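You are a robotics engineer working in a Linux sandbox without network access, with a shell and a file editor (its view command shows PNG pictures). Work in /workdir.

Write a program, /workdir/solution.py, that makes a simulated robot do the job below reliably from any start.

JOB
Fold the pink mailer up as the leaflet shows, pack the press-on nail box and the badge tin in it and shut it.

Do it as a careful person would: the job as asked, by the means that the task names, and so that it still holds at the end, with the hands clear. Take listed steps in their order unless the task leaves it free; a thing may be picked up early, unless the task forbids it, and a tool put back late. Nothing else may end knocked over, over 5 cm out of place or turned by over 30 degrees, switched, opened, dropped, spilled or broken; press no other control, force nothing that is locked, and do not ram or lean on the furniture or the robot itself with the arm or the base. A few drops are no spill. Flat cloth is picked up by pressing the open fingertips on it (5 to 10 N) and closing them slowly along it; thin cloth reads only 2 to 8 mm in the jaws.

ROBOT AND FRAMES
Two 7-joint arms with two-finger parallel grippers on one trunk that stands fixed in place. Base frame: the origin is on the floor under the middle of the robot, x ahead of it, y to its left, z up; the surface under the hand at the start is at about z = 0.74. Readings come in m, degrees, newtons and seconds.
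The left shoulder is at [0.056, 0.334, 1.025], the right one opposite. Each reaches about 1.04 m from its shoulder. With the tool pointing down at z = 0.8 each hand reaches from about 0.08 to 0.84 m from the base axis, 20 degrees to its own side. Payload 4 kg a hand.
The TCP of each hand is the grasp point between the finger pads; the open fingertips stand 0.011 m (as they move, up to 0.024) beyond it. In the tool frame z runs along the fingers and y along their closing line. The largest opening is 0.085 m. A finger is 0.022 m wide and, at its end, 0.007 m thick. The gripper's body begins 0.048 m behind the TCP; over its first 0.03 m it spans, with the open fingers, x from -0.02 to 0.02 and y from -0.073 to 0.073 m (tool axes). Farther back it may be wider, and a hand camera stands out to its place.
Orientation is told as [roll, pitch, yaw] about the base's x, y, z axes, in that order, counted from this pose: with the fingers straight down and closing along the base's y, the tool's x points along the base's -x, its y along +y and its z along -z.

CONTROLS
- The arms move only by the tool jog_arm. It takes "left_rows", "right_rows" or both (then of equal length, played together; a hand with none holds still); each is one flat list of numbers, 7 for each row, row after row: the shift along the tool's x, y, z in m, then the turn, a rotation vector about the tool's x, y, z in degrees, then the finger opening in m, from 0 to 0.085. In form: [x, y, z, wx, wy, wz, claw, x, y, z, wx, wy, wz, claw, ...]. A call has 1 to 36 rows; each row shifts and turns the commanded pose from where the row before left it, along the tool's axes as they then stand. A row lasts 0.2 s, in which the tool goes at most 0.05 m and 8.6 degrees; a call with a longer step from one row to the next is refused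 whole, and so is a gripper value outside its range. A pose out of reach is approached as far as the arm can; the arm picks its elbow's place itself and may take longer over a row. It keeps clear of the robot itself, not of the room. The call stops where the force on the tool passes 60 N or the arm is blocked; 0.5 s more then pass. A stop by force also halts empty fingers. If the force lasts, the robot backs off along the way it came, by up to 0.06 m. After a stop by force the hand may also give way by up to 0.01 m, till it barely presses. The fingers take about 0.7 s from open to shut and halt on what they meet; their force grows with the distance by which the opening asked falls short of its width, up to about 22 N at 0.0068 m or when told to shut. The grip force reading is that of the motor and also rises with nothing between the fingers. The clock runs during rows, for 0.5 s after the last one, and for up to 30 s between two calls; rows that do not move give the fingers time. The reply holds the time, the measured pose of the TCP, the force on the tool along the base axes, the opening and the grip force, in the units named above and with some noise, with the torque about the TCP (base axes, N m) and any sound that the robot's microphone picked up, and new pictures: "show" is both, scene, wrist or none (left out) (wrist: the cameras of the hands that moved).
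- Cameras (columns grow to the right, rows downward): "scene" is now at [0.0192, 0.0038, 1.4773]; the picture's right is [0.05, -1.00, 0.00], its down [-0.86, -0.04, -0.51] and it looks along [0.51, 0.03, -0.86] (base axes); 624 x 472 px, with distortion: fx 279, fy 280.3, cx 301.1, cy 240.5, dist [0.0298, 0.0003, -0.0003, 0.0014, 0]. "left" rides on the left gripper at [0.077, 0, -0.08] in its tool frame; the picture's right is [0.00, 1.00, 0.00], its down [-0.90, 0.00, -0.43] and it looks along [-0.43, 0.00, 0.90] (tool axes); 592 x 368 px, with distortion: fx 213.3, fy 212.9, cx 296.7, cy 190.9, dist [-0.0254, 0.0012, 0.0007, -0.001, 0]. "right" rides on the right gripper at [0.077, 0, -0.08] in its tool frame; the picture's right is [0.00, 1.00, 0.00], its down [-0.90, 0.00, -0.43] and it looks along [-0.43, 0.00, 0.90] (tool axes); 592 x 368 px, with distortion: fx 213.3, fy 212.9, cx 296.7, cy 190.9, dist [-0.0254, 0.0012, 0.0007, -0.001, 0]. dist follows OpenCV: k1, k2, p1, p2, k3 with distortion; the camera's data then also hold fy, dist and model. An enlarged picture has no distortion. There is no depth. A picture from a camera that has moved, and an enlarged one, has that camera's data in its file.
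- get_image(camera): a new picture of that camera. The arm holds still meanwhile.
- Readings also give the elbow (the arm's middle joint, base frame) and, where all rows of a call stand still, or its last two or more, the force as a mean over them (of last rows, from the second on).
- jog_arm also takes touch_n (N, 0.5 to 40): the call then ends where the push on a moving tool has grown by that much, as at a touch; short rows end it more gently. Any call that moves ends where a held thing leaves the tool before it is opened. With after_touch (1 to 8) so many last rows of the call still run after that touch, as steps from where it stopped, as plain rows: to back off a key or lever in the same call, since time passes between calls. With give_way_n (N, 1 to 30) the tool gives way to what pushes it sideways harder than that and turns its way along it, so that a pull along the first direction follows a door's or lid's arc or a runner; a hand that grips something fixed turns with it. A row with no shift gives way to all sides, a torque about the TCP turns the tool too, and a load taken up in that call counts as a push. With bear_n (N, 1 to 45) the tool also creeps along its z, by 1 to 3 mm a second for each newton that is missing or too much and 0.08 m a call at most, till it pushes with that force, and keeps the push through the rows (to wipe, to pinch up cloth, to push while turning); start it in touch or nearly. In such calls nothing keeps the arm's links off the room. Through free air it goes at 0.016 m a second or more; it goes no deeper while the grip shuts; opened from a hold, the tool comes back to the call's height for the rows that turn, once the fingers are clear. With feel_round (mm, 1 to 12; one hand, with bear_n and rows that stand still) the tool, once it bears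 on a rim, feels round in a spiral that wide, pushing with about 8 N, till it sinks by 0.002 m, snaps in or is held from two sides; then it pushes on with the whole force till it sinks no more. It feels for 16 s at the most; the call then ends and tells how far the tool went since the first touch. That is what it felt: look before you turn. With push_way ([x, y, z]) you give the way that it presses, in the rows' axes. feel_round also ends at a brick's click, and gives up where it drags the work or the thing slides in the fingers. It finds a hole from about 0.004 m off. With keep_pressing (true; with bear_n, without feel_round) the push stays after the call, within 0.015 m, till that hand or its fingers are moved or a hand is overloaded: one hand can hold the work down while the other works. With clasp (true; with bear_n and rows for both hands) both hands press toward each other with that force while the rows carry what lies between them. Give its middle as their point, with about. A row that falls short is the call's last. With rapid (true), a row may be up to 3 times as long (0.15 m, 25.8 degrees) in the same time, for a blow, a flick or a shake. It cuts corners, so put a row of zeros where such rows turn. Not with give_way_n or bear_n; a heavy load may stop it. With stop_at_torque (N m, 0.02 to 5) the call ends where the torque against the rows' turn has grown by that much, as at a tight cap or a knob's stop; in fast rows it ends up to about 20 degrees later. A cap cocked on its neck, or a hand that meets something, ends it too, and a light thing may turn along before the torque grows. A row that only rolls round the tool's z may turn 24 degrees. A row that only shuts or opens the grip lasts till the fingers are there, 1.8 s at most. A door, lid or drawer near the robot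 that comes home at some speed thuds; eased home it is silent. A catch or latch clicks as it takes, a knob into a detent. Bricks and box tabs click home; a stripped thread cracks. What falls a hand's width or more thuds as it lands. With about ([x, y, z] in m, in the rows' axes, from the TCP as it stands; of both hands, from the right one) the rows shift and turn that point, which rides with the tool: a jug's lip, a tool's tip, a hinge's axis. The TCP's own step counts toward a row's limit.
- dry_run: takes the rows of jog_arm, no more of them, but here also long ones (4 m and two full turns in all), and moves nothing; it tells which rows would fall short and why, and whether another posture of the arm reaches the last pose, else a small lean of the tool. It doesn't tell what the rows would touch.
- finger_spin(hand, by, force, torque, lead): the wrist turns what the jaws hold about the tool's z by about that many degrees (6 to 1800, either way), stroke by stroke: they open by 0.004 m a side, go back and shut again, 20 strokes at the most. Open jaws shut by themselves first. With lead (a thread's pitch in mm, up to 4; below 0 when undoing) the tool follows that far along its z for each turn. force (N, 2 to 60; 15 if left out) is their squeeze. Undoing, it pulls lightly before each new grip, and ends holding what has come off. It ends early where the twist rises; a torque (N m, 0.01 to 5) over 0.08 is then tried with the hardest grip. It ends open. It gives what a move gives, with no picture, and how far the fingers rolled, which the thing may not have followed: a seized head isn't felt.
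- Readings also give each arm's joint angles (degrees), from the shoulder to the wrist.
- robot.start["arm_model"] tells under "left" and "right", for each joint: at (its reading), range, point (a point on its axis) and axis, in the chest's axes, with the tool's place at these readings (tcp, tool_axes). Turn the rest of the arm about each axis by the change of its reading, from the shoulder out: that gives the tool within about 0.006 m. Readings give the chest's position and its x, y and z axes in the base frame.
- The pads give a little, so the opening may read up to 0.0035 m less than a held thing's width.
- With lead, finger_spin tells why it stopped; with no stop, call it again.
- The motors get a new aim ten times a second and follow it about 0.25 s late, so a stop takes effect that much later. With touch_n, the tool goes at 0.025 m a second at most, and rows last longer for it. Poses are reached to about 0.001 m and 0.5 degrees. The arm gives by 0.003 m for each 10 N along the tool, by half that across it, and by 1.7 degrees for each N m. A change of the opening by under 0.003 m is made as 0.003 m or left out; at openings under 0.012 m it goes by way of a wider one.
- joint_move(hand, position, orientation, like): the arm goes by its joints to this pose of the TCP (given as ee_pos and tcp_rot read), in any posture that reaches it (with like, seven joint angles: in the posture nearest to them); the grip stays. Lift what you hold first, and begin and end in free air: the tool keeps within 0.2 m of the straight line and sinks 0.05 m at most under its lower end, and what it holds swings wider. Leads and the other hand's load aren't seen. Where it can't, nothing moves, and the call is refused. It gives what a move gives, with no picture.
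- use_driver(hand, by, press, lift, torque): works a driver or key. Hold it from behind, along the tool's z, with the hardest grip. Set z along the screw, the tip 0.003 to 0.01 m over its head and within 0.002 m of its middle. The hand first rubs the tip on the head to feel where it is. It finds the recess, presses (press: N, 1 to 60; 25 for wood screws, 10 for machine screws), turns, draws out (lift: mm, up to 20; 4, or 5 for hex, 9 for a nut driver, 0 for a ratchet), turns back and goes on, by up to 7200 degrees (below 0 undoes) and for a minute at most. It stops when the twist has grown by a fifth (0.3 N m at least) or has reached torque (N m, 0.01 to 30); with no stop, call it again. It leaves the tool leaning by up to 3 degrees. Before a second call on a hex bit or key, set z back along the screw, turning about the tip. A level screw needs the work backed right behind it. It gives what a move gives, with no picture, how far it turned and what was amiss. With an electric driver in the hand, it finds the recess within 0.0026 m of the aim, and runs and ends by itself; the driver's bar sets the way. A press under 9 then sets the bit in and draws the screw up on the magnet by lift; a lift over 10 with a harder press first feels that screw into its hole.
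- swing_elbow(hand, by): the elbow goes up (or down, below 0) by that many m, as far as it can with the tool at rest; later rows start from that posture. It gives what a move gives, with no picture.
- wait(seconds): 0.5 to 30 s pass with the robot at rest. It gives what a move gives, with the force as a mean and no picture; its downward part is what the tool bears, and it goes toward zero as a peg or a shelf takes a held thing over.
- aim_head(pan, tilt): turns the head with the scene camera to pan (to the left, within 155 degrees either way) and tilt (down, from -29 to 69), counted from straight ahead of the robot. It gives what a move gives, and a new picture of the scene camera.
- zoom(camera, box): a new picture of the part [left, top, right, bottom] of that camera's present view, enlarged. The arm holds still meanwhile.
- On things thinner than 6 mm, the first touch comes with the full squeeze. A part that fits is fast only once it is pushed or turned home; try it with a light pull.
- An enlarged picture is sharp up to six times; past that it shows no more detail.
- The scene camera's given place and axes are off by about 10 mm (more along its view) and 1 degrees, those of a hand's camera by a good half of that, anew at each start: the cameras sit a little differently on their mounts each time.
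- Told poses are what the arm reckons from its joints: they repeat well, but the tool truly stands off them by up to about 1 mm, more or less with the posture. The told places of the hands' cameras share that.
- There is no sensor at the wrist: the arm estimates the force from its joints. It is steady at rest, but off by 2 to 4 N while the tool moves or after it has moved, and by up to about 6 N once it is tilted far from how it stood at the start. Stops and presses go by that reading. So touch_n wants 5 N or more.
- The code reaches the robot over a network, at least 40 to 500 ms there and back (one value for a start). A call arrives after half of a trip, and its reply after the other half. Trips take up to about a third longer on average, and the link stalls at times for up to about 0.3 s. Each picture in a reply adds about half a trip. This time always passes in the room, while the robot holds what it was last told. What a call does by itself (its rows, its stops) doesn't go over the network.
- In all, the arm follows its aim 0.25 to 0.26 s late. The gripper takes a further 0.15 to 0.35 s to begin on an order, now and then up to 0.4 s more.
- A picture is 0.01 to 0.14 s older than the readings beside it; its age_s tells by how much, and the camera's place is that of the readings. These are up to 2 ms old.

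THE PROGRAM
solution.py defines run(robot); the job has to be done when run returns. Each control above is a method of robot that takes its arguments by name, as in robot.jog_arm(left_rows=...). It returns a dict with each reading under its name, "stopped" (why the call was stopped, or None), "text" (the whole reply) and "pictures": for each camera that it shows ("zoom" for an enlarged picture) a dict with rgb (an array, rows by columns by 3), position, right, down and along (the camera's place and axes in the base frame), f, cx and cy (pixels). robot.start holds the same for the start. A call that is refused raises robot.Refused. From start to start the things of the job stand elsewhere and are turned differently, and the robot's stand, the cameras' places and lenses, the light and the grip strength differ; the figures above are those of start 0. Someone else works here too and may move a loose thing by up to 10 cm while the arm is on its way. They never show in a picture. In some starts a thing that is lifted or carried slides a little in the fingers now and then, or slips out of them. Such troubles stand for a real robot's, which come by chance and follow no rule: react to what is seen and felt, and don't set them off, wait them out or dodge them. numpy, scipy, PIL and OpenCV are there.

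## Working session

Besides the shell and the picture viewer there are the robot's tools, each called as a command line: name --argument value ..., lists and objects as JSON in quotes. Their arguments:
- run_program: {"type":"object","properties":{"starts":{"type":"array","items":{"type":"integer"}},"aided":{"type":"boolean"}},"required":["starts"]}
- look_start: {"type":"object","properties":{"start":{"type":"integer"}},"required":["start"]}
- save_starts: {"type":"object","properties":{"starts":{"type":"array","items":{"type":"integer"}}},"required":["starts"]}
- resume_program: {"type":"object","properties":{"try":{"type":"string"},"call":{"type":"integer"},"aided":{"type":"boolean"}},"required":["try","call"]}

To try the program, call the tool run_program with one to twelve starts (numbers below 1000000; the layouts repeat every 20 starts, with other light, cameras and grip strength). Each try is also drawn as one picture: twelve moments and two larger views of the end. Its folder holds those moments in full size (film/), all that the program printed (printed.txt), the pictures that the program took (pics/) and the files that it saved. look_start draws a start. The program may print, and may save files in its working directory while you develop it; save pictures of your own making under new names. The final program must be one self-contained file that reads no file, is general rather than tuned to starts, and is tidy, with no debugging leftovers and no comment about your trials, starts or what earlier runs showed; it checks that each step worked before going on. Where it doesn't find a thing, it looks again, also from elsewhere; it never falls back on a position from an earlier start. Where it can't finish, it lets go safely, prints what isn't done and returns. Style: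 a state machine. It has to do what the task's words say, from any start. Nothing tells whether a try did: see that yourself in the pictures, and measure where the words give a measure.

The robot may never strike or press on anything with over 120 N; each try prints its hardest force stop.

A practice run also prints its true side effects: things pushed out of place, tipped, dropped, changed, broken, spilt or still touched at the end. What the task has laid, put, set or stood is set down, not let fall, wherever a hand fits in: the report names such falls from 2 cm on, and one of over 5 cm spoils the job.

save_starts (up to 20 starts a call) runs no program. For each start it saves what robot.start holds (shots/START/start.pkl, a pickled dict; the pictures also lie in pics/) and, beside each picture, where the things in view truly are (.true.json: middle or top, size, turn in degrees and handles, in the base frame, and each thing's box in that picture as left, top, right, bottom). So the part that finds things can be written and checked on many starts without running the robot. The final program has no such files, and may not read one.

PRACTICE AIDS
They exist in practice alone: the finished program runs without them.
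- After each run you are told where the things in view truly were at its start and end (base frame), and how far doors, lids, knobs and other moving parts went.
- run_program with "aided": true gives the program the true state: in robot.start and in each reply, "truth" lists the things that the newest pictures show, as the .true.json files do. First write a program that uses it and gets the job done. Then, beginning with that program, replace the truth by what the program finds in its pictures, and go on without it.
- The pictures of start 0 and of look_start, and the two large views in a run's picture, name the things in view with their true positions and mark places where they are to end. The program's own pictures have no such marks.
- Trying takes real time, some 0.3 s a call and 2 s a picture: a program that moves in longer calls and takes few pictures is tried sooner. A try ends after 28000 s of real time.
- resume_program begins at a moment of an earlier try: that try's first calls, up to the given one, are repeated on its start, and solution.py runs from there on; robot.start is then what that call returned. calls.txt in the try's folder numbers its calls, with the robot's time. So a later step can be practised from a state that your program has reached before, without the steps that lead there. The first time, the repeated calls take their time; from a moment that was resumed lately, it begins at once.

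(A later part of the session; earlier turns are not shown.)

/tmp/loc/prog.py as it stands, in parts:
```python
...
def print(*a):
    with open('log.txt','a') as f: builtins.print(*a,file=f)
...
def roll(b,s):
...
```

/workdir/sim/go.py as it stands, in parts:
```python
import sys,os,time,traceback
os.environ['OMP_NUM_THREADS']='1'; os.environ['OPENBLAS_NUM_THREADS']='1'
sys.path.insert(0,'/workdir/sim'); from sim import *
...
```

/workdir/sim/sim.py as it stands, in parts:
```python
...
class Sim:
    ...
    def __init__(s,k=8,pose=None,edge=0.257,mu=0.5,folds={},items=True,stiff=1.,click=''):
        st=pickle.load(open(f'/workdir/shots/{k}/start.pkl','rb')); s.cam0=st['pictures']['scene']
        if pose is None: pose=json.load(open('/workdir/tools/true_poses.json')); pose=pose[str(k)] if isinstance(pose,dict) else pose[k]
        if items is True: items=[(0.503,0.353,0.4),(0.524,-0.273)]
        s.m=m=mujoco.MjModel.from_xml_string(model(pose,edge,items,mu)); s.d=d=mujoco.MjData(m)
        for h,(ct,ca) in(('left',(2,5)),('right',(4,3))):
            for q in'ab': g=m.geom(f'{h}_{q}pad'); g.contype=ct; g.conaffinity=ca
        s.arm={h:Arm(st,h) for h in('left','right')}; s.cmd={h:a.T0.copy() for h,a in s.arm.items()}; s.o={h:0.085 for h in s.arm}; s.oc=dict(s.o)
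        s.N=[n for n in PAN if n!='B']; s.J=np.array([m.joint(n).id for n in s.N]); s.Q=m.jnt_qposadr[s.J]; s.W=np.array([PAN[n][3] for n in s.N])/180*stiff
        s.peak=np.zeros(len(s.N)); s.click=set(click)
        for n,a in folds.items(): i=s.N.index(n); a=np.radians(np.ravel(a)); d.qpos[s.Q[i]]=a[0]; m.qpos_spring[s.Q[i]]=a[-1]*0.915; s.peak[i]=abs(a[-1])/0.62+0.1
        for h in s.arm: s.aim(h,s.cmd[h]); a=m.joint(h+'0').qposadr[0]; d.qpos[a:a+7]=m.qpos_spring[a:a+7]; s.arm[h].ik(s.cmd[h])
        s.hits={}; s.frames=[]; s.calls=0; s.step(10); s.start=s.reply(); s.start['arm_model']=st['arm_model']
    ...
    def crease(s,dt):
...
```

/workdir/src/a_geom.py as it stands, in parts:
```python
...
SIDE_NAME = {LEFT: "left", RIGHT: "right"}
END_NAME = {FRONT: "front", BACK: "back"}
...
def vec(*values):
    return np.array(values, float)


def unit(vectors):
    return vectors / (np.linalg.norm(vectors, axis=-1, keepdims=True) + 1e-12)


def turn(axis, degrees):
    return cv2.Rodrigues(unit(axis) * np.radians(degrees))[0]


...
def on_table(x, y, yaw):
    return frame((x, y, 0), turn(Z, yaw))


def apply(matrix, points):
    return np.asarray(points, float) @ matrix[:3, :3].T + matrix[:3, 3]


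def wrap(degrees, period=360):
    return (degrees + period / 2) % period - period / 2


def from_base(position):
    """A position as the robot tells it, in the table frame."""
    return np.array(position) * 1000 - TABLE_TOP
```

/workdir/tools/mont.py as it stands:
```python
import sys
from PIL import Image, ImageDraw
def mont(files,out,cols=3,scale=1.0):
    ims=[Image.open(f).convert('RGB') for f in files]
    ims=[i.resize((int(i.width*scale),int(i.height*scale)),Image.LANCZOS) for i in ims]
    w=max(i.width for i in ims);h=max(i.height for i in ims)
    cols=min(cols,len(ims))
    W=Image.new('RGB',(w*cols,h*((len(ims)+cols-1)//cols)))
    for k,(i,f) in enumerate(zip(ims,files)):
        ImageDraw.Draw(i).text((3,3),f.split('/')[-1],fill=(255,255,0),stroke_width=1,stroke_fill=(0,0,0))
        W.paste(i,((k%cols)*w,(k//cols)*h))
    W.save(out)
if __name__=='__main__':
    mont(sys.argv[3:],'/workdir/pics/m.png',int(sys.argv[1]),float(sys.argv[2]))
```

View /workdir/pics/m.png

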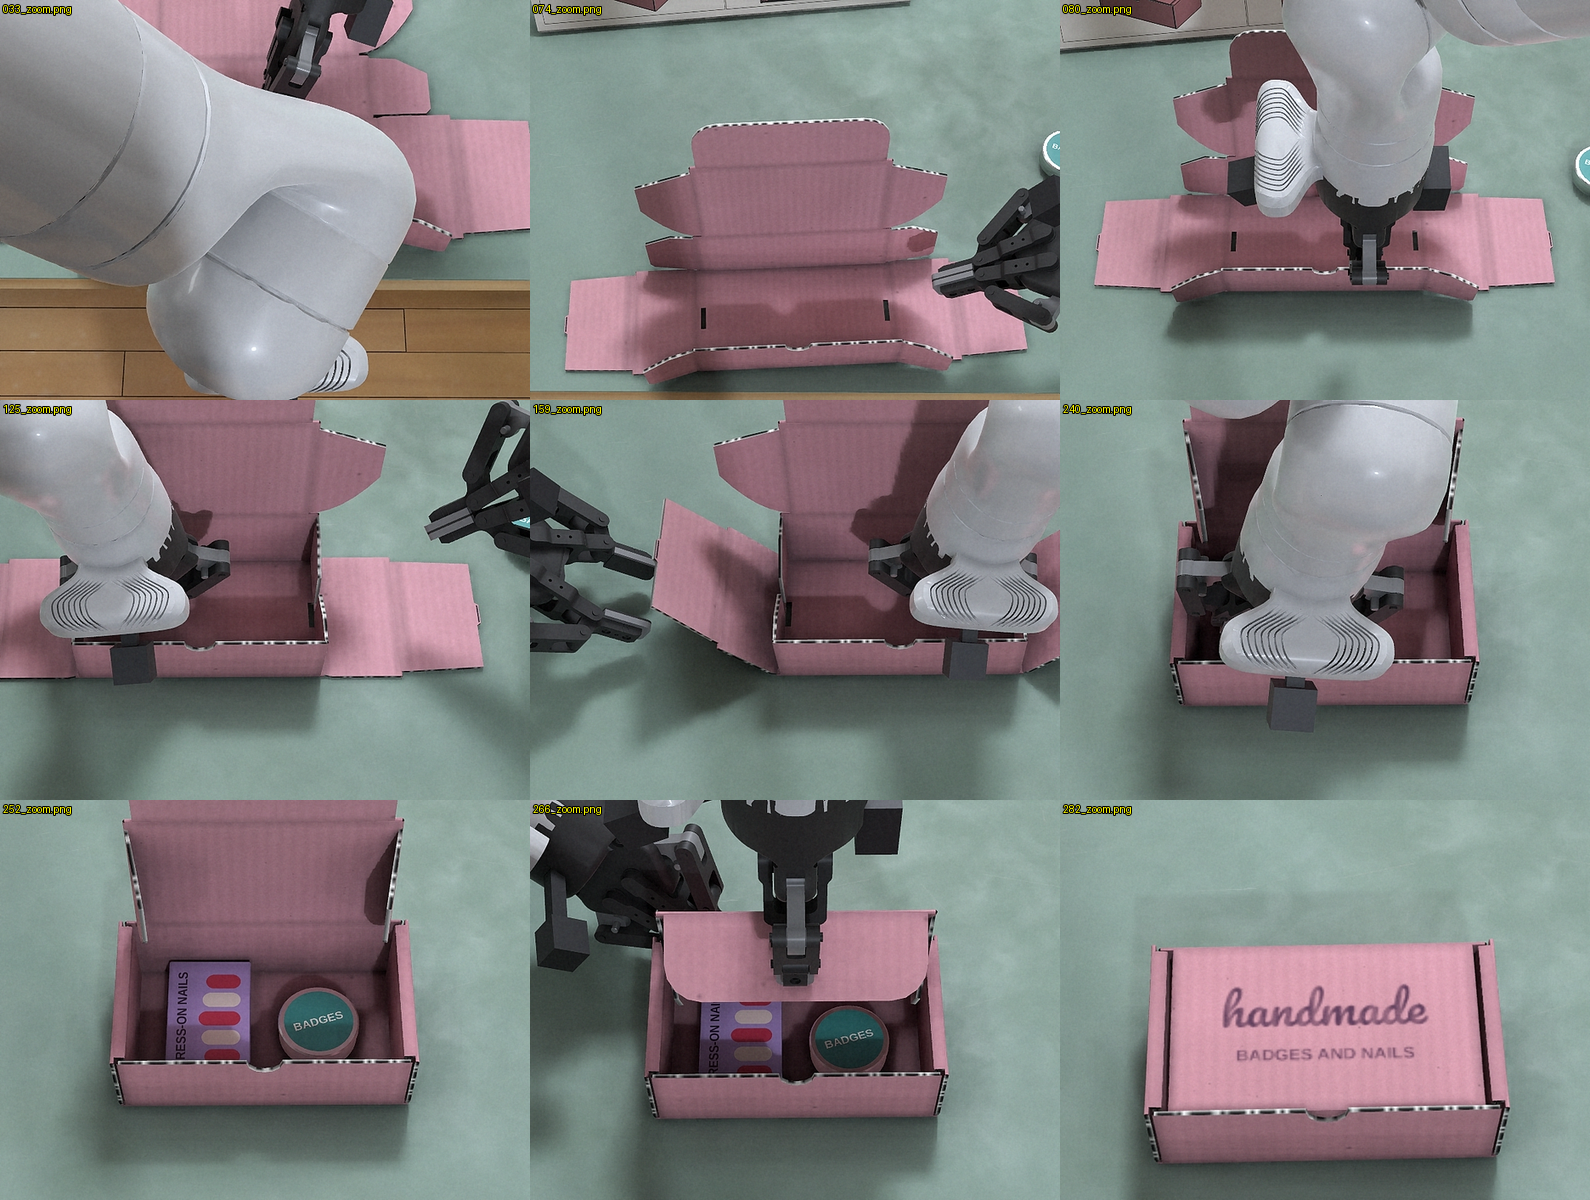

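```bash
cd /workdir; cat > tools/p.sh <<'E'
# p.sh RUN idx... -> picture files by index (0-based, after the start pictures)
d=$1; shift; for i in "$@"; do ls /workdir/runs/$d/pics/*.png | grep -v /000_ | sed -n "$((i+1))p"; done
E
python tools/mont.py 4 0.7 $(sh tools/p.sh 030_start3 1 4 6 10) $(sh tools/p.sh 030_start9 1 3 6 10) $(sh tools/p.sh 030_start5 1 9 6 10) && echo ok
```

```text
ok
```

View /workdir/pics/m.png

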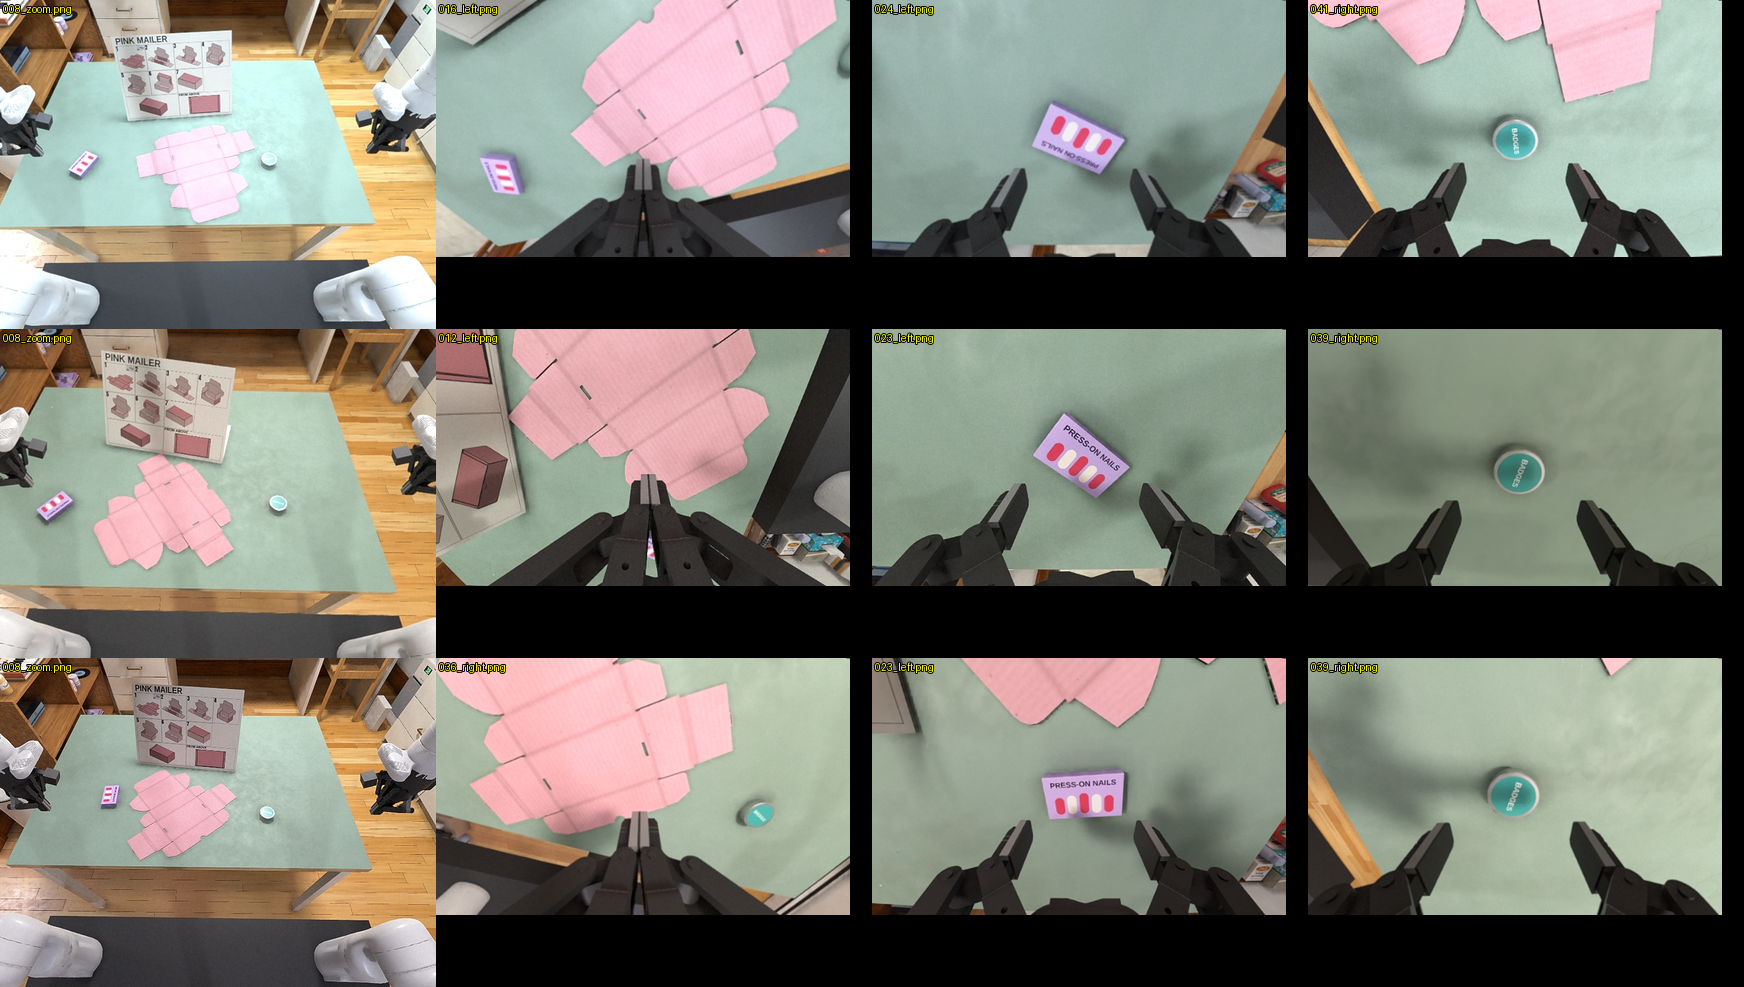

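```bash
cd /workdir; cat > src/b_model.py <<'E'
# ---------------------------------------------------------------- the mailer

CARD = 2.8
HALF_CARD = CARD / 2
WALL_HINGE, SIDE_HINGE, EAR_HINGE, WING_HINGE = 51.5, 93.2, 90, 82
WALL_HEIGHT, LID_DEPTH = 58, 99.9


class Panel:
    """A flat, convex part of the blank, with points along its rim."""

    def __init__(self, parent, outward, corners):
        self.parent = parent
        self.axis = np.cross(outward, Z)
        self.corners = np.array([(*corner, 0) for corner in corners], float)
        self.hinge = self.corners[0]
        edges = np.roll(self.corners, -1, axis=0) - self.corners
        self.normals = unit(np.cross(edges, Z))
        self.normals *= np.sign(self.normals[0] @ (self.hinge - self.corners.mean(axis=0)))
        self.limits = np.sum(self.normals * self.corners, axis=1)
        counts = np.round(np.linalg.norm(edges, axis=1) / 7).astype(int)
        self.rim = np.concatenate([corner + np.outer((np.arange(n) + 0.5) / n, edge)
                                   for corner, edge, n in zip(self.corners, edges, counts)])
        self.rim_normals = np.repeat(self.normals, counts, axis=0)

    def contains(self, points):
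        return np.all(points @ self.normals.T <= self.limits, axis=1)


def die_cut():
    """The panels of the blank, parents first; the first corner of each lies on its crease."""
    def strip(x0, x1, y0, y1):
        return [(x0, y0), (x1, y0), (x1, y1), (x0, y1)]

    tuck = [(77.5, 209.4)] + [(53.5 + 24 * np.cos(a), 237.3 + 24 * np.sin(a)) for a in np.linspace(0, np.pi / 2, 6)]
    ear = [(90, 54.5), (134, 54.5), (137.2, 58), (137.2, 91.2), (118, 105.2), (90, 107)]
    wing = [(82, 112), (100, 120), (116, 133), (126, 145), (131.2, 155), (131.2, 185.3), (82, 202.4)]
    panels = {
        "floor": Panel(None, Y, strip(-93.2, 93.2, -51.5, 51.5)),
        "front wall": Panel("floor", -Y, strip(-90, 90, -51.5, -109.3)),
        "back wall": Panel("floor", Y, strip(-90, 90, 51.5, 109.5)),
        "lid": Panel("back wall", Y, strip(-82, 82, 109.5, 209.4)),
        "tuck flap": Panel("lid", Y, tuck + [(-x, y) for x, y in tuck[::-1]]),
    }
    for side, name in SIDE_NAME.items():
        out = side * X
        for end, wall in END_NAME.items():
            panels[f"{name} {wall} ear"] = Panel(f"{wall} wall", out, [(side * x, end * y) for x, y in ear])
        panels[f"{name} outer wall"] = Panel("floor", out, strip(side * 93.2, side * 151.3, -52.7, 52.7))
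        panels[f"{name} wall top"] = Panel(f"{name} outer wall", out, strip(side * 151.3, side * 158.1, -48.7, 48.7))
        panels[f"{name} inner wall"] = Panel(f"{name} wall top", out, strip(side * 158.1, side * 213.3, -45.8, 45.8))
        panels[f"{name} wing"] = Panel("lid", out, [(side * x, y) for x, y in wing])
    return panels


PANELS = die_cut()
RIM = np.concatenate([panel.rim for panel in PANELS.values()])
RIM_NORMALS = np.concatenate([panel.rim_normals for panel in PANELS.values()])
RIM_PANEL = np.repeat(np.arange(len(PANELS)), [len(panel.rim) for panel in PANELS.values()])
RIM_IS_CUT = ~np.any([panel.contains(RIM + 0.5 * RIM_NORMALS) for panel in PANELS.values()], axis=0)


class Mailer(NamedTuple):
    """Where the mailer lies (x, y, yaw) and how far each crease is folded."""
    place: np.ndarray
    folds: dict

    @property
    def frame(self):
        return on_table(*self.place)

    def folded(self, folds):
        return Mailer(self.place, {**self.folds, **folds})

    def panel_frames(self):
        """For each panel, what takes its points from the flat blank to the table frame."""
        frames = {None: self.frame @ frame(Z * HALF_CARD)}
        for name, panel in PANELS.items():
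            bend = turn(panel.axis, self.folds.get(name, 0))
            frames[name] = frames[panel.parent] @ frame(panel.hinge - bend @ panel.hinge, bend)
        return np.array([frames[name] for name in PANELS])

    def points(self, flat=RIM, panels=RIM_PANEL):
        frames = self.panel_frames()[panels]
        return np.einsum("nij,nj->ni", frames[:, :3, :3], flat) + frames[:, :3, 3]

    def card_before(self, eye, points):
        """How far before each point the line of sight first meets the card; -inf where it never does."""
        ahead = np.full(len(points), -np.inf)
        for panel, inverse in zip(PANELS.values(), np.linalg.inv(self.panel_frames())):
            local = apply(inverse, points)
            back = unit(apply(inverse, eye) - local)
            distance = -local[:, 2] / (back[:, 2] + 1e-12)
            met = panel.contains(local + back * distance[:, None])
            ahead[met] = np.maximum(ahead[met], distance[met])
        return ahead


E
cat > src/b_vision.py <<'E'
# ---------------------------------------------------------------- seeing

class View:
    """A picture, with the place of its camera and the error of that place as far as it is known."""

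    def __init__(self, picture, camera, error):
        self.camera, self.error = camera, error
        self.rgb = np.asarray(picture["rgb"], np.float32)
        self.told = frame(from_base(picture["position"]),
                          np.column_stack([picture[axis] for axis in ("right", "down", "along")]))
        self.focal = vec(picture["f"], picture.get("fy") or picture["f"])
        self.centre = vec(picture["cx"], picture["cy"])
        self.distortion = np.zeros(5) if picture.get("dist") is None else picture["dist"]
        self.smooth = cv2.GaussianBlur(self.rgb, (0, 0), 0.8)
        # Well over 0 on the mailer, well under 0 on the green table, near 0 on cut edges and arms.
        self.pink = self.smooth @ np.float32([1, -2, 1])

    def pose(self, error=None):
        error = self.error if error is None else error
        return self.told @ frame(error[:3], cv2.Rodrigues(np.radians(error[3:]))[0])

    @property
    def eye(self):
        return self.pose()[:3, 3]

    def project(self, points, error=None):
        local = apply(np.linalg.inv(self.pose(error)), points)
        x, y = np.moveaxis(np.clip(local[..., :2] / np.maximum(local[..., 2:], 1), -3, 3), -1, 0)
        k1, k2, p1, p2, k3 = self.distortion
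        r2 = np.minimum(x * x + y * y, 4)
        radial = 1 + r2 * (k1 + r2 * (k2 + r2 * k3))
        return self.centre + self.focal * np.stack([x * radial + 2 * p1 * x * y + p2 * (r2 + 2 * x * x),
                                                    y * radial + 2 * p2 * x * y + p1 * (r2 + 2 * y * y)], -1)

    def shows(self, pixels, margin=4):
        return np.all((pixels > margin) & (pixels < np.subtract(self.pink.shape[::-1], margin)), axis=-1)

    def from_above(self, image, grid):
        """The image at a grid of points in the table frame."""
        return cv2.remap(image, self.project(grid).astype(np.float32), None, cv2.INTER_LINEAR)


def level_grid(low, high, height, step):
    x, y = np.mgrid[low[0]:high[0]:step, low[1]:high[1]:step]
    return np.stack([x, y, np.full(x.shape, height)], axis=-1).astype(float)


def sample(image, pixels, order=1):
    return map_coordinates(image, np.moveaxis(pixels, -1, 0)[::-1], order=order, mode="nearest")


class Rim:
    """The points of the mailer's rim that a view should show, and where the pink really ends near them."""

    def __init__(self, view, mailer, reach):
        heights = (np.linalg.inv(mailer.panel_frames()) @ vec(*view.eye, 1))[:, 2]
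        flat = RIM + np.outer(np.sign(heights[RIM_PANEL]), Z * HALF_CARD)
        points = mailer.points(flat)
        outward = mailer.points(flat + RIM_NORMALS) - points
        along = mailer.points(flat + np.cross(RIM_NORMALS, Z)) - points
        sight = unit(view.eye - points)
        across = unit(np.cross(sight, along))
        facing = np.sum(across * outward, axis=1)
        across *= np.sign(facing)[:, None]
        pixels = view.project(points)
        in_view = view.shows(pixels) & (np.abs(facing) > 0.15) & (mailer.card_before(view.eye, points - 2 * across) < 0)
        outline = np.isinf(mailer.card_before(view.eye, points + 5 * across))
        cut_face = RIM_IS_CUT & (np.sum(outward * sight, axis=1) > 0.7)
        use = in_view & (outline | cut_face)

        self.view, self.flat, self.panels, pixels = view, flat[use], RIM_PANEL[use], pixels[use]
        tangent = unit(view.project((points + along)[use]) - pixels)
        normal = tangent[:, ::-1] * [1, -1]
        per_mm = np.sum((view.project((points + across)[use]) - pixels) * normal, axis=1)
        self.normals = normal * np.sign(per_mm)[:, None]
        offsets = np.linspace(-1, 1, 49) * np.maximum(reach * np.abs(per_mm), 2)[:, None]
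        inner, outer = (np.maximum(sample(view.pink, pixels[:, None] + (offsets + d)[..., None] * self.normals[:, None]), -15)
                        for d in (-1.2, 1.2))
        drop = (inner - outer) * (inner > 15) * (1 - 0.3 * np.linspace(-1, 1, 49) ** 2)
        best = drop.argmax(axis=1)
        self.found = (drop.max(axis=1, initial=0) > 12) & (best > 0) & (best < 48)
        self.pixels = pixels + np.take_along_axis(offsets, best[:, None], 1) * self.normals

    def misfit(self, mailer, error):
        pixels = self.view.project(mailer.points(self.flat, self.panels), error)
        return np.sum((pixels - self.pixels) * self.normals, axis=1)[self.found]


def fit_mailer(views, guess, creases=(), calibrate=False, reaches=(14, 9, 5, 3, 2)):
    """Fit the mailer's place and these creases to its rim; with calibrate, the cameras' errors too."""
    errors = {view.camera: view.error for view in views} if calibrate else {}
    values = np.concatenate([guess.place, [guess.folds.get(name, 0) for name in creases], *errors.values()])
    split = 3 + len(creases)
    expected = np.r_[values[:split], np.zeros(6 * len(errors))]
    spread = vec(30, 30, 10, *[6] * len(creases), *[8, 8, 12, 1, 1, 1] * len(errors))

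    def unpack(values):
        return (Mailer(values[:3], guess.folds).folded(dict(zip(creases, values[3:split]))),
                dict(zip(errors, values[split:].reshape(-1, 6))))

    def residuals(values, rims, softness):
        mailer, errors = unpack(values)
        misfit = np.concatenate([rim.misfit(mailer, errors.get(rim.view.camera)) for rim in rims])
        return np.r_[misfit / (1 + (misfit / softness) ** 2) ** 0.4, (values - expected) / spread]

    for reach in reaches:
        rims = [Rim(view, unpack(values)[0], reach) for view in views]
        values = least_squares(residuals, values, args=(rims, reach / 3), x_scale=spread, max_nfev=8).x
        for view in views:
            view.error = unpack(values)[1].get(view.camera, view.error)
    return unpack(values)[0]


def agreement(view, mailer):
    """The share of the rim that is seen where it should be: of the whole, and of the worst panel."""
    rim = Rim(view, mailer, 2)
    shares = [rim.found[rim.panels == panel].mean() for panel, count in Counter(rim.panels).items() if count >= 6]
    return (rim.found.mean(), min(shares)) if shares else (0, 0)


def search_mailer(view, guess, reach, swing):
    """Try places and turns round the guess for the one at which the card covers most pink."""
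    is_pink = cv2.GaussianBlur(np.clip(view.pink / 30, -1, 1), (0, 0), 2)
    inside = Mailer(np.zeros(3), guess.folds).points(RIM - 6 * RIM_NORMALS)[::6]
    spots = level_grid(guess.place[:2] - reach, guess.place[:2] + reach + 1, 0, 10).reshape(-1, 1, 3)
    yaws = guess.place[2] + np.arange(-swing, swing + 1, 5)
    cover = np.array([sample(is_pink, view.project(spots + inside @ turn(Z, yaw).T), 0).mean(axis=1) for yaw in yaws])
    yaw, spot = np.unravel_index(cover.argmax(), cover.shape)
    return Mailer(vec(*spots[spot, 0, :2], yaws[yaw]), guess.folds)


E
cat > tools/vt.py <<'E'
import sys,glob,json,time,pickle,os
os.environ['OMP_NUM_THREADS']='1'; os.environ['OPENBLAS_NUM_THREADS']='1'
exec(''.join(open(f).read() for f in sorted(glob.glob('/workdir/src/*.py'))))
np.set_printoptions(precision=1,suppress=True,linewidth=200)
TP=json.load(open('/workdir/tools/true_poses.json'))
def tpose(k): p=TP[str(k%20)] if isinstance(TP,dict) else TP[k%20]; return vec(p[0]*1e3,p[1]*1e3,np.degrees(p[2]))
def load(f,err=None):
    d=json.load(open(f[:-4]+'.json')); d['rgb']=cv2.imread(f)[...,::-1]; c=f.split('_')[-1][:-4].replace('zoom','scene')
    return View(d,c,np.zeros(6) if err is None else np.array(err[c]))
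def pics(run): return [f for f in sorted(glob.glob(f'/workdir/runs/{run}/pics/*.png'),key=lambda f:int(f.split('/')[-1].split('_')[0])) if '/000_' not in f]
def overlay(v,m,k=1.5,reach=2):
    r=Rim(v,m,reach); im=cv2.resize(v.rgb[...,::-1].astype(np.uint8),None,fx=k,fy=k,interpolation=cv2.INTER_CUBIC)
    for p,ok in zip(v.project(m.points(r.flat,r.panels)),r.found): cv2.circle(im,tuple(np.int32(((p+.5)*k-.5)*8)),10,(255,0,0) if ok else (0,255,255),-1,16,3)
    return im
def sheet(ims,cols=2):
    h=max(i.shape[0] for i in ims); w=max(i.shape[1] for i in ims); ims=[np.pad(i,((0,h-i.shape[0]),(0,w-i.shape[1]),(0,0))) for i in ims]
    ims+=[ims[0]*0]*(-len(ims)%cols); cv2.imwrite('/workdir/pics/m.png',np.vstack([np.hstack(ims[i:i+cols]) for i in range(0,len(ims),cols)]))
E
cat > /tmp/t1.py <<'E'
exec(open('/workdir/tools/vt.py').read())
ERR={}
for k in (3,5,7,9,10,48,15,1):
    V=[load(f) for f in pics(f'030_start{k}')]; t=time.time()
    m=search_mailer(V[1],Mailer(vec(520,0,0),{}),250,180); t1=time.time()-t
    m=fit_mailer([V[2]],m); a0=agreement(V[2],m); e0=m.place-tpose(k); e0[2]=wrap(e0[2])
    C=[V[i] for i in (2,3,4,5,7,8,9)]; t=time.time()
    m=fit_mailer(C,m,calibrate=True,reaches=(35,25,15,9,5,3,2,2)); e=m.place-tpose(k); e[2]=wrap(e[2])
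    print(k,'raw',e0,np.round(a0,2),'cal',np.array2string(e,precision=2),'agree',[round(float(agreement(v,m)[0]),2) for v in C],'rms',[round(float(np.std(Rim(v,m,2).misfit(m,None))),2) for v in C[::3]],'t %.1f %.1f'%(t1,time.time()-t))
    print('    ',C[0].error,C[1].error,C[4].error); ERR[k]={v.camera:v.error for v in C}
    if k==3: sheet([overlay(C[0],m),overlay(C[2],m)])
pickle.dump(ERR,open('/tmp/err.pkl','wb'))
E
python /tmp/t1.py
```

```text
3 raw [11.9 11.5  0.5] [1.  0.7] cal [ 0.5  -0.72 -0.23] agree [0.96, 0.88, 0.96, 0.92, 0.96, 0.89, 0.86] rms [0.54, 0.69, 0.63] t 2.5 3.8
     [ 4.  -0.5 -7.8 -0.7  0.5  0.6] [-1.9 -4.9 -4.2  0.2  0.6 -0.1] [ 1.1 -1.2 -8.8 -0.1 -0.3 -0.1]
5 raw [13.1  0.9 -1. ] [0.8 0.3] cal [0.3  0.74 0.28] agree [0.98, 0.97, 0.82, 0.97, 0.92, 0.87, 0.91] rms [0.42, 0.69, 0.78] t 2.6 3.8
     [ 6.   2.9  7.5 -0.6 -0.6 -0.7] [-2.8 -1.7 -9.  -0.1 -0.5 -0.2] [ 3.7  1.5 10.4  0.1  0.4  0.1]
7 raw [-11.4  -3.8   0.9] [1.  0.8] cal [-0.28 -0.38  0.01] agree [0.97, 0.86, 0.88, 0.85, 0.9, 0.85, 0.88] rms [0.41, 0.51, 0.63] t 2.3 3.5
     [-2.3  0.6 15.7  0.5 -0.1  0.8] [ 0.7  3.3  0.1 -0.3 -1.   0.4] [-3.4  1.3 -7.3  0.5 -0.   0.2]
9 raw [ -9.5 -17.6  -1. ] [1.  0.8] cal [-0.38  0.09  0.04] agree [0.98, 0.9, 0.87, 0.78, 0.96, 0.94, 0.91] rms [0.55, 0.46, 0.58] t 2.2 3.8
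     [-16.4 -12.7   0.8  -0.2  -0.1  -1. ] [-4.6  5.5  3.8 -0.5  0.5  0. ] [-2.2 -3.1  9.2  0.2  0.2 -0.3]
10 raw [32.7  3.8 -0.5] [0.9 0.2] cal [-0.15  0.44 -0.09] agree [0.96, 0.88, 0.88, 0.92, 0.89, 0.79, 0.87] rms [0.52, 0.67, 0.64] t 2.2 3.9
     [  3.8  10.2 -29.   -1.1  -0.2  -0.2] [ 5.3 -5.6 -9.6  0.   0.5  0.4] [ -0.1   5.8 -11.8  -0.3   0.3   0. ]
48 raw [ 13.6 -14.   -0.6] [0.7 0.3] cal [ 0.45  0.   -0.2 ] agree [0.98, 0.92, 0.87, 0.84, 0.85, 0.98, 0.89] rms [0.48, 0.69, 0.92] t 2.1 3.9
     [-1.1 -2.9  4.1 -1.1 -1.   0.1] [-2.7  0.5  4.4  0.1 -0.3  0.3] [5.8 3.6 6.5 0.3 0.1 0.1]
15 raw [-3.  21.3  1. ] [0.9 0.9] cal [-0.12  0.3  -0.06] agree [0.97, 0.91, 0.89, 0.88, 0.86, 0.96, 0.88] rms [0.45, 0.63, 0.78] t 2.2 3.8
     [-3.3 -0.4  7.5  0.1  1.6  0.5] [-4.6 -3.6 -9.6  0.5 -0.5 -0. ] [ 1.5  3.5  3.7  0.5 -0.1 -0.4]
1 raw [-11.7   1.7   0. ] [0.9 0.7] cal [-0.47 -0.17  0.29] agree [0.97, 0.92, 0.89, 0.89, 0.86, 0.97, 0.91] rms [0.49, 0.65, 0.77] t 1.9 3.5
     [ 1.   4.4 16.8  0.8  0.  -0. ] [-4.8 -3.6 -5.5  0.1  0.3 -0.6] [-0.6 -1.8 11.  -0.1  0.4 -0.3]
```

View /workdir/pics/m.png

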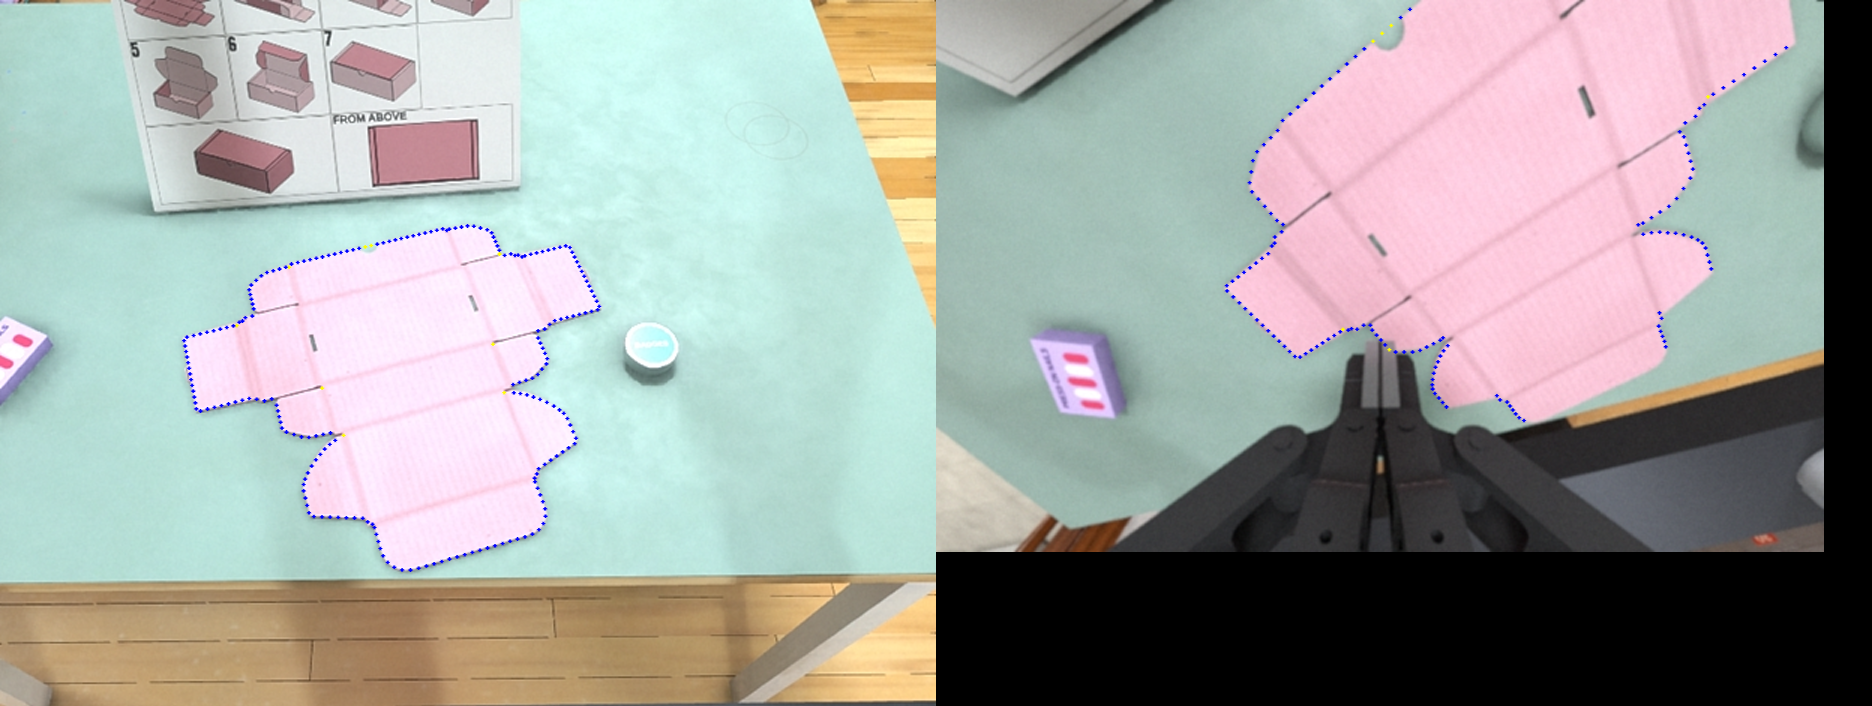

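```bash
cd /workdir; cat > /tmp/t2.py <<'E'
exec(open('/workdir/tools/vt.py').read())
v=load('/workdir/shots/8/pics/000_scene.png'); m=Mailer(tpose(8),{})
for reach in(35,25,15,9,5,3,2,2):
    r=Rim(v,m,reach); v.error=least_squares(lambda e:np.r_[r.misfit(m,e),e/[8,8,12,1,1,1]*.3],v.error,loss='soft_l1').x
print(v.error); E={'scene':v.error}
walls={'front wall':85,'back wall':85,'left front ear':-14,'right front ear':-14,'left back ear':-8,'right back ear':-8}
tray={n:90 for n in PANELS if n not in('floor','lid','tuck flap','left wing','right wing')}
wings={**tray,'left wing':95,'right wing':95}; shut={**wings,'lid':90,'tuck flap':90}
ims=[]
for f,p,folds,free in[('026_start8/pics/074',(347.3,3.8,-87),walls,list(walls)+['lid']),('028_start8/pics/203',(449,2,-90),tray,['lid','tuck flap','left wing','right wing']),('028_start8/pics/232',(448,3,-90),wings,['lid','tuck flap','left wing','right wing']),('028_start8/pics/282',(442,2,-89),shut,['lid'])]:
    v=load(f'/workdir/runs/{f}_zoom.png',E); t=time.time()
    g=search_mailer(v,Mailer(vec(*p)+[24,-36,7],folds),60,20)
    m=fit_mailer([v],g,free); print(g.place,m.place-p,{n:round(m.folds[n]) for n in free},np.round(agreement(v,m),2).tolist(),round(time.time()-t,1)); ims.append(overlay(v,m,1.3))
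sheet(ims)
ERR=pickle.load(open('/tmp/err.pkl','rb'))
for k in ERR:
    T={t['name']:t for t in json.load(open(f'/workdir/shots/{k%20}/pics/000_scene.true.json'))}
    V=[load(f,ERR[k]) for f in pics(f'030_start{k}')]; m=Mailer(tpose(k),{}); n=T['press-on nail box']; N=frame(from_base(n['centre']),turn(Z,n['yaw']))
    col=lambda v,P:np.median([sample(v.smooth[...,c],v.project(P)) for c in range(3)],axis=1).astype(int)
    P=m.points(RIM-10*RIM_NORMALS)[:60]; Q=apply(N,[(a,b,9) for a in(-40,40) for b in(-22,0,22)]); tin=from_base(T['badge tin']['centre'])+[(15*np.cos(a),15*np.sin(a),9) for a in range(9)]
    print(k,'scene',col(V[1],P),col(V[1],Q),col(V[1],tin),col(V[1],tin+[70,0,0]),'left',col(V[3],P),col(V[6],Q),'right',col(V[7],P),col(V[10],tin),col(V[10],tin+[70,0,0]))
E
python /tmp/t2.py
```

```text
[ 0.3 -3.9  0.1 -0.6  0.2  0.2]
[351.3  -2.2 -85. ] [-1.3 -0.3 -0. ] {'front wall': 87, 'back wall': 84, 'left front ear': -15, 'right front ear': -13, 'left back ear': -6, 'right back ear': -8, 'lid': 3} [0.86, 0.45] 0.3
[453.   6. -93.] [-1.7 -1.1  0.3] {'lid': -1, 'tuck flap': 4, 'left wing': 0, 'right wing': 2} [0.95, 0.67] 0.2
[452.  -3. -88.] [-1.9 -1.4  0.3] {'lid': -4, 'tuck flap': 6, 'left wing': 95, 'right wing': 95} [0.86, 0.43] 0.2
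[436.  -4. -92.] [-2.8 -2.1  0.2] {'lid': 98} [0.96, 0.9] 0.2Traceback (most recent call last):
  File "/tmp/t2.py", line 17, in <module>
    T={t['name']:t for t in json.load(open(f'/workdir/shots/{k%20}/pics/000_scene.true.json'))}
       ~^^^^^^^^
TypeError: string indices must be integers, not 'str'
```

View /workdir/pics/m.png

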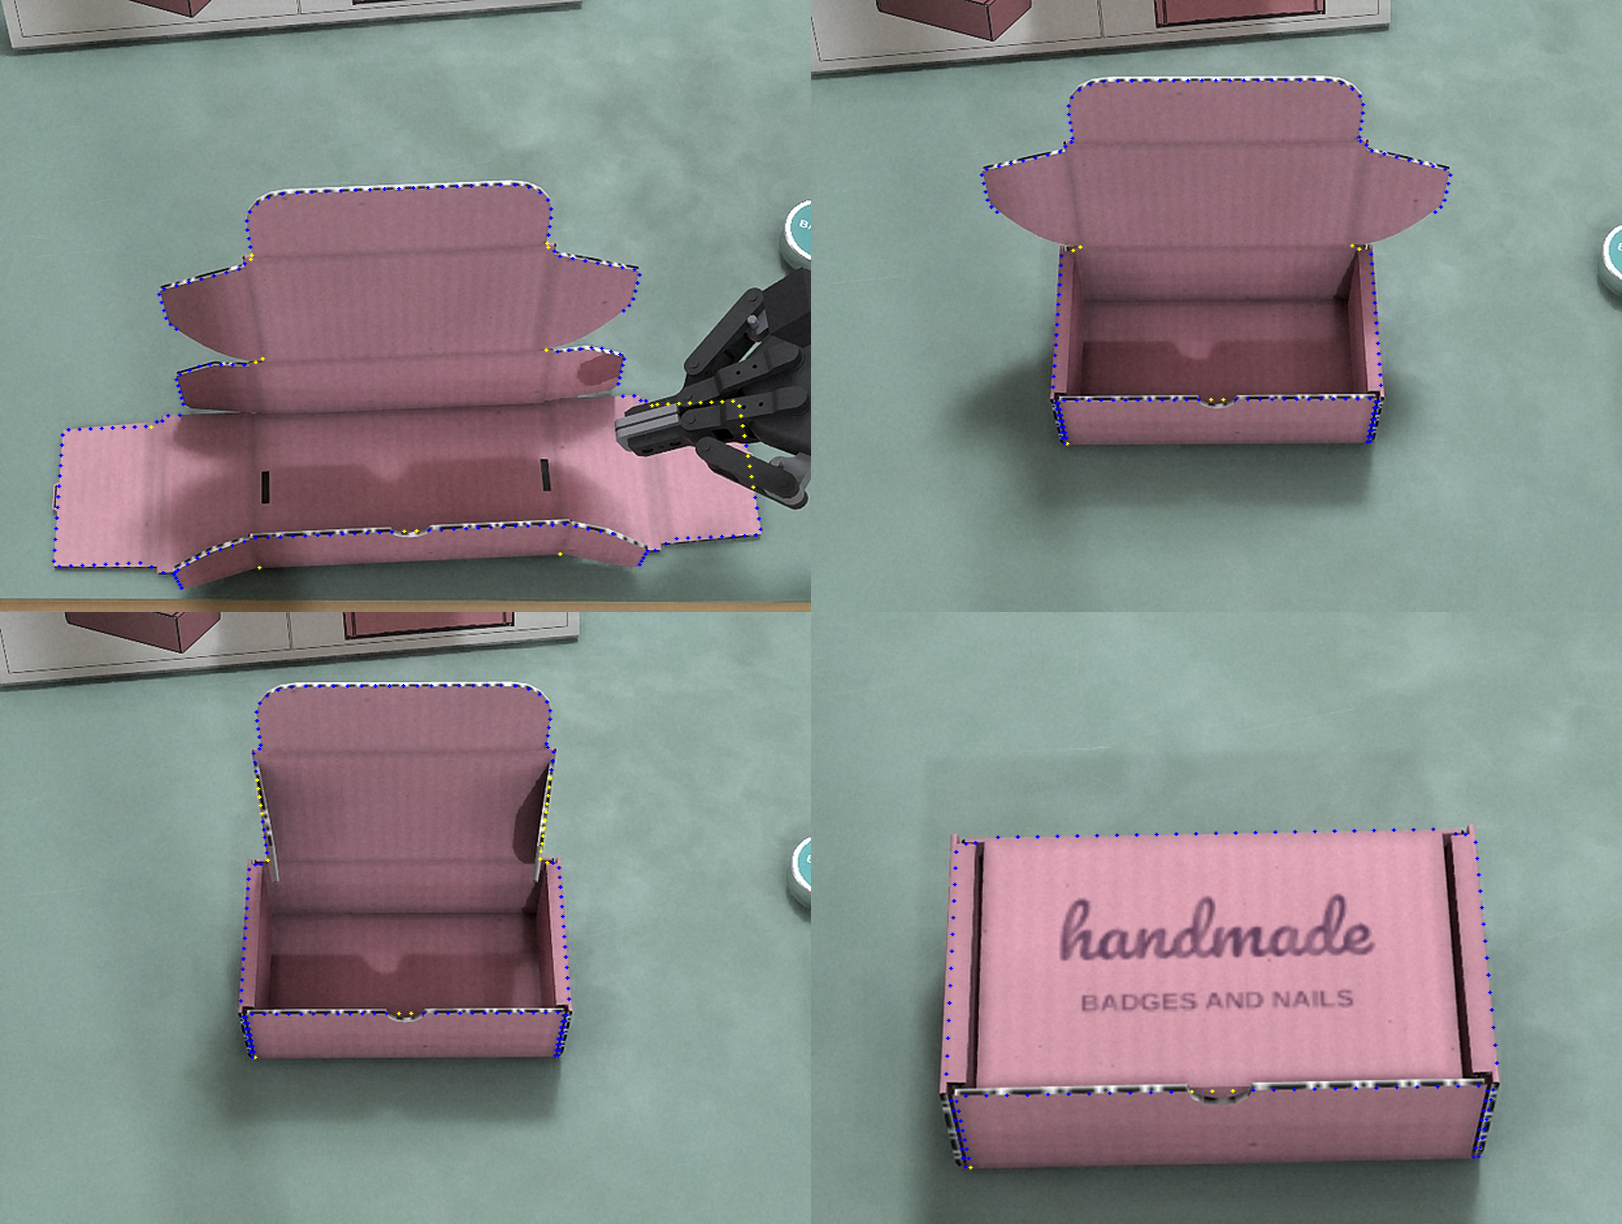

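```bash
cd /workdir; python - <<'E'
import re
s=open('src/b_vision.py').read()
a=s.index('class Rim:'); b=s.index('def fit_mailer')
s=s[:a]+'''class Rim:
    """The points of the mailer's rim that a view should show, and where the pink really ends near them."""

    def __init__(self, view, mailer, reach):
        self.view = view
        self.find(*self.choose(mailer), reach)

    def choose(self, mailer):
        """Keep the points in sight that lie on the outline or beside a cut edge that faces the camera."""
        eye, turns = self.view.eye, mailer.panel_frames()[RIM_PANEL, :3, :3]
        outward, normal = np.einsum("nij,nj->ni", turns, RIM_NORMALS), turns[:, :, 2]
        sight, along = unit(eye - mailer.points()), np.cross(outward, normal)
        across = unit(np.cross(sight, along))
        across *= np.sign(dot(across, outward))
        round_crease = dot(across, outward) * RIM_NORMALS + dot(across, normal) * Z
        flat = RIM + HALF_CARD * np.where(RIM_IS_CUT[:, None], np.sign(dot(sight, normal)) * Z, round_crease)
        points = mailer.points(flat)
        in_sight = self.view.shows(self.view.project(points)) & (mailer.card_before(eye, points - 2 * outward) < 4)
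        on_outline = np.isinf(mailer.card_before(eye, points + 4 * across))
        by_cut_edge = RIM_IS_CUT & (dot(outward, sight)[:, 0] > 0.7)
        keep = in_sight & (on_outline | by_cut_edge)
        self.flat, self.panels = flat[keep], RIM_PANEL[keep]
        return points[keep], along[keep], across[keep]

    def find(self, points, along, across, reach):
        """Look across the rim, up to reach either way, for the steepest drop in pink."""
        pixels = self.view.project(points)
        normals = unit(self.view.project(points + along) - pixels)[:, ::-1] * [1, -1]
        per_mm = dot(self.view.project(points + across) - pixels, normals)
        self.normals = normals * np.sign(per_mm)
        steps = np.linspace(-1, 1, 49)
        offsets = steps * np.maximum(reach * np.abs(per_mm), 2)
        lines = pixels[:, None] + offsets[..., None] * self.normals[:, None]
        inner, outer = (np.maximum(sample(self.view.pink, lines + d * self.normals[:, None]), -15) for d in (-1.2, 1.2))
        drop = (inner - outer) * (inner > 15) * (1 - 0.3 * steps ** 2)
        best = drop.argmax(axis=1)
        self.found = (drop.max(axis=1) > 12) & (np.abs(steps[best]) < 1)
        self.pixels = lines[np.arange(len(lines)), best]

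    def misfit(self, mailer, error):
        pixels = self.view.project(mailer.points(self.flat, self.panels), error)
        return dot(pixels - self.pixels, self.normals)[self.found, 0]


'''+s[b:]
open('src/b_vision.py','w').write(s)
s=open('src/a_geom.py').read()
s=s.replace('def unit(','def dot(a, b):\n    return np.sum(a * b, axis=-1, keepdims=True)\n\n\ndef unit(')
open('src/a_geom.py','w').write(s)
E
sed -i "s/true.json'))}/true.json'))['things']}/" /tmp/t2.py; python /tmp/t1.py | grep raw; python /tmp/t2.py; grep "mailer at" runs/028_start8/log.txt
```

```text
3 raw [11.9 11.5  0.5] [1.  0.8] cal [ 0.56 -0.73 -0.22] agree [0.97, 0.88, 0.95, 0.94, 0.97, 0.9, 0.83] rms [0.54, 0.68, 0.64] t 2.4 3.9
5 raw [13.5  0.7 -1. ] [0.8 0.5] cal [0.23 0.46 0.3 ] agree [0.98, 0.99, 0.83, 0.87, 0.94, 0.87, 0.94] rms [0.42, 0.7, 0.71] t 2.4 3.8
7 raw [-11.4  -3.8   0.9] [1.  0.8] cal [-0.34 -0.37 -0.  ] agree [0.97, 0.87, 0.9, 0.86, 0.9, 0.84, 0.9] rms [0.42, 0.53, 0.62] t 2.0 3.7
9 raw [ -9.4 -17.7  -1. ] [1.  0.8] cal [-0.33  0.13  0.06] agree [0.98, 0.92, 0.88, 0.79, 0.96, 0.96, 0.88] rms [0.54, 0.5, 0.52] t 2.3 3.7
10 raw [32.7  3.8 -0.5] [0.9 0.2] cal [-0.23  0.74 -0.12] agree [0.97, 0.89, 0.92, 0.92, 0.91, 0.76, 0.89] rms [0.52, 0.6, 0.67] t 2.2 4.0
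48 raw [ 13.7 -14.1  -0.6] [0.7 0.3] cal [ 0.29 -0.32 -0.23] agree [0.99, 0.92, 0.87, 0.83, 0.86, 0.97, 0.93] rms [0.48, 0.73, 0.71] t 1.9 3.7
15 raw [-3.  21.4  0.9] [1.  0.7] cal [-0.25  0.29 -0.11] agree [0.98, 0.93, 0.9, 0.87, 0.87, 0.95, 0.89] rms [0.45, 0.61, 0.68] t 2.1 3.6
1 raw [-11.7   1.7   0. ] [0.9 0.7] cal [-0.55 -0.19  0.29] agree [0.97, 0.93, 0.89, 0.91, 0.89, 0.96, 0.93] rms [0.48, 0.67, 0.74] t 2.0 3.6
[ 0.5 -3.7  0.4 -0.5  0.2  0.2]
[351.3  -2.2 -85. ] [-0.4 -0.1 -0. ] {'front wall': 86, 'back wall': 85, 'left front ear': -15, 'right front ear': -14, 'left back ear': -8, 'right back ear': -8, 'lid': 2} [0.89, 0.33] 0.3
[453.   6. -93.] [-0.5 -1.   0.4] {'lid': 0, 'tuck flap': 3, 'left wing': 0, 'right wing': 2} [0.94, 0.67] 0.2
[452.  -3. -93.] [-0.6 -1.5  0.3] {'lid': -3, 'tuck flap': 6, 'left wing': 96, 'right wing': 95} [0.85, 0.11] 0.2
[436.   6. -87.] [-1.3 -1.1  0.2] {'lid': 90} [0.77, 0.17] 0.2
3 scene [254 236 253] [230 222 241] [215 253 253] [206 248 240] left [246 196 215] [208 186 240] right [254 218 235] [ 77 165 163] [180 206 194]
5 scene [242 183 196] [221 193 238] [192 235 236] [181 197 184] left [243 181 186] [209 172 222] right [254 193 196] [ 65 140 131] [180 193 171]
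7 scene [231 173 182] [211 187 232] [193 236 237] [166 186 172] left [240 174 183] [207 175 231] right [225 165 169] [ 60 135 126] [146 160 144]
9 scene [253 190 197] [219 191 241] [173 236 229] [186 207 187] left [232 173 178] [197 168 217] right [224 163 162] [ 61 122 111] [137 147 128]
10 scene [208 165 178] [187 175 231] [121 192 195] [143 173 162] left [171 128 134] [140 123 165] right [186 142 150] [ 57 127 123] [129 151 140]
48 scene [253 192 188] [234 194 232] [157 219 200] [188 201 172] left [254 195 202] [218 179 235] right [237 171 168] [ 77 153 139] [170 179 155]
15 scene [196 140 145] [161 134 171] [ 95 146 143] [115 128 112] left [213 153 158] [166 138 181] right [169 127 135] [ 54 118 117] [ 90 107  98]
1 scene [213 150 153] [186 158 193] [ 80 145 136] [137 146 128] left [232 159 157] [180 142 177] right [229 155 151] [ 57 115 104] [150 154 130]
mailer at [  0.4487   0.0017 -89.6927] 3
mailer at [  0.4473   0.002  -89.692 ] 3
mailer at [  0.4473   0.002  -89.692 ] 3
```

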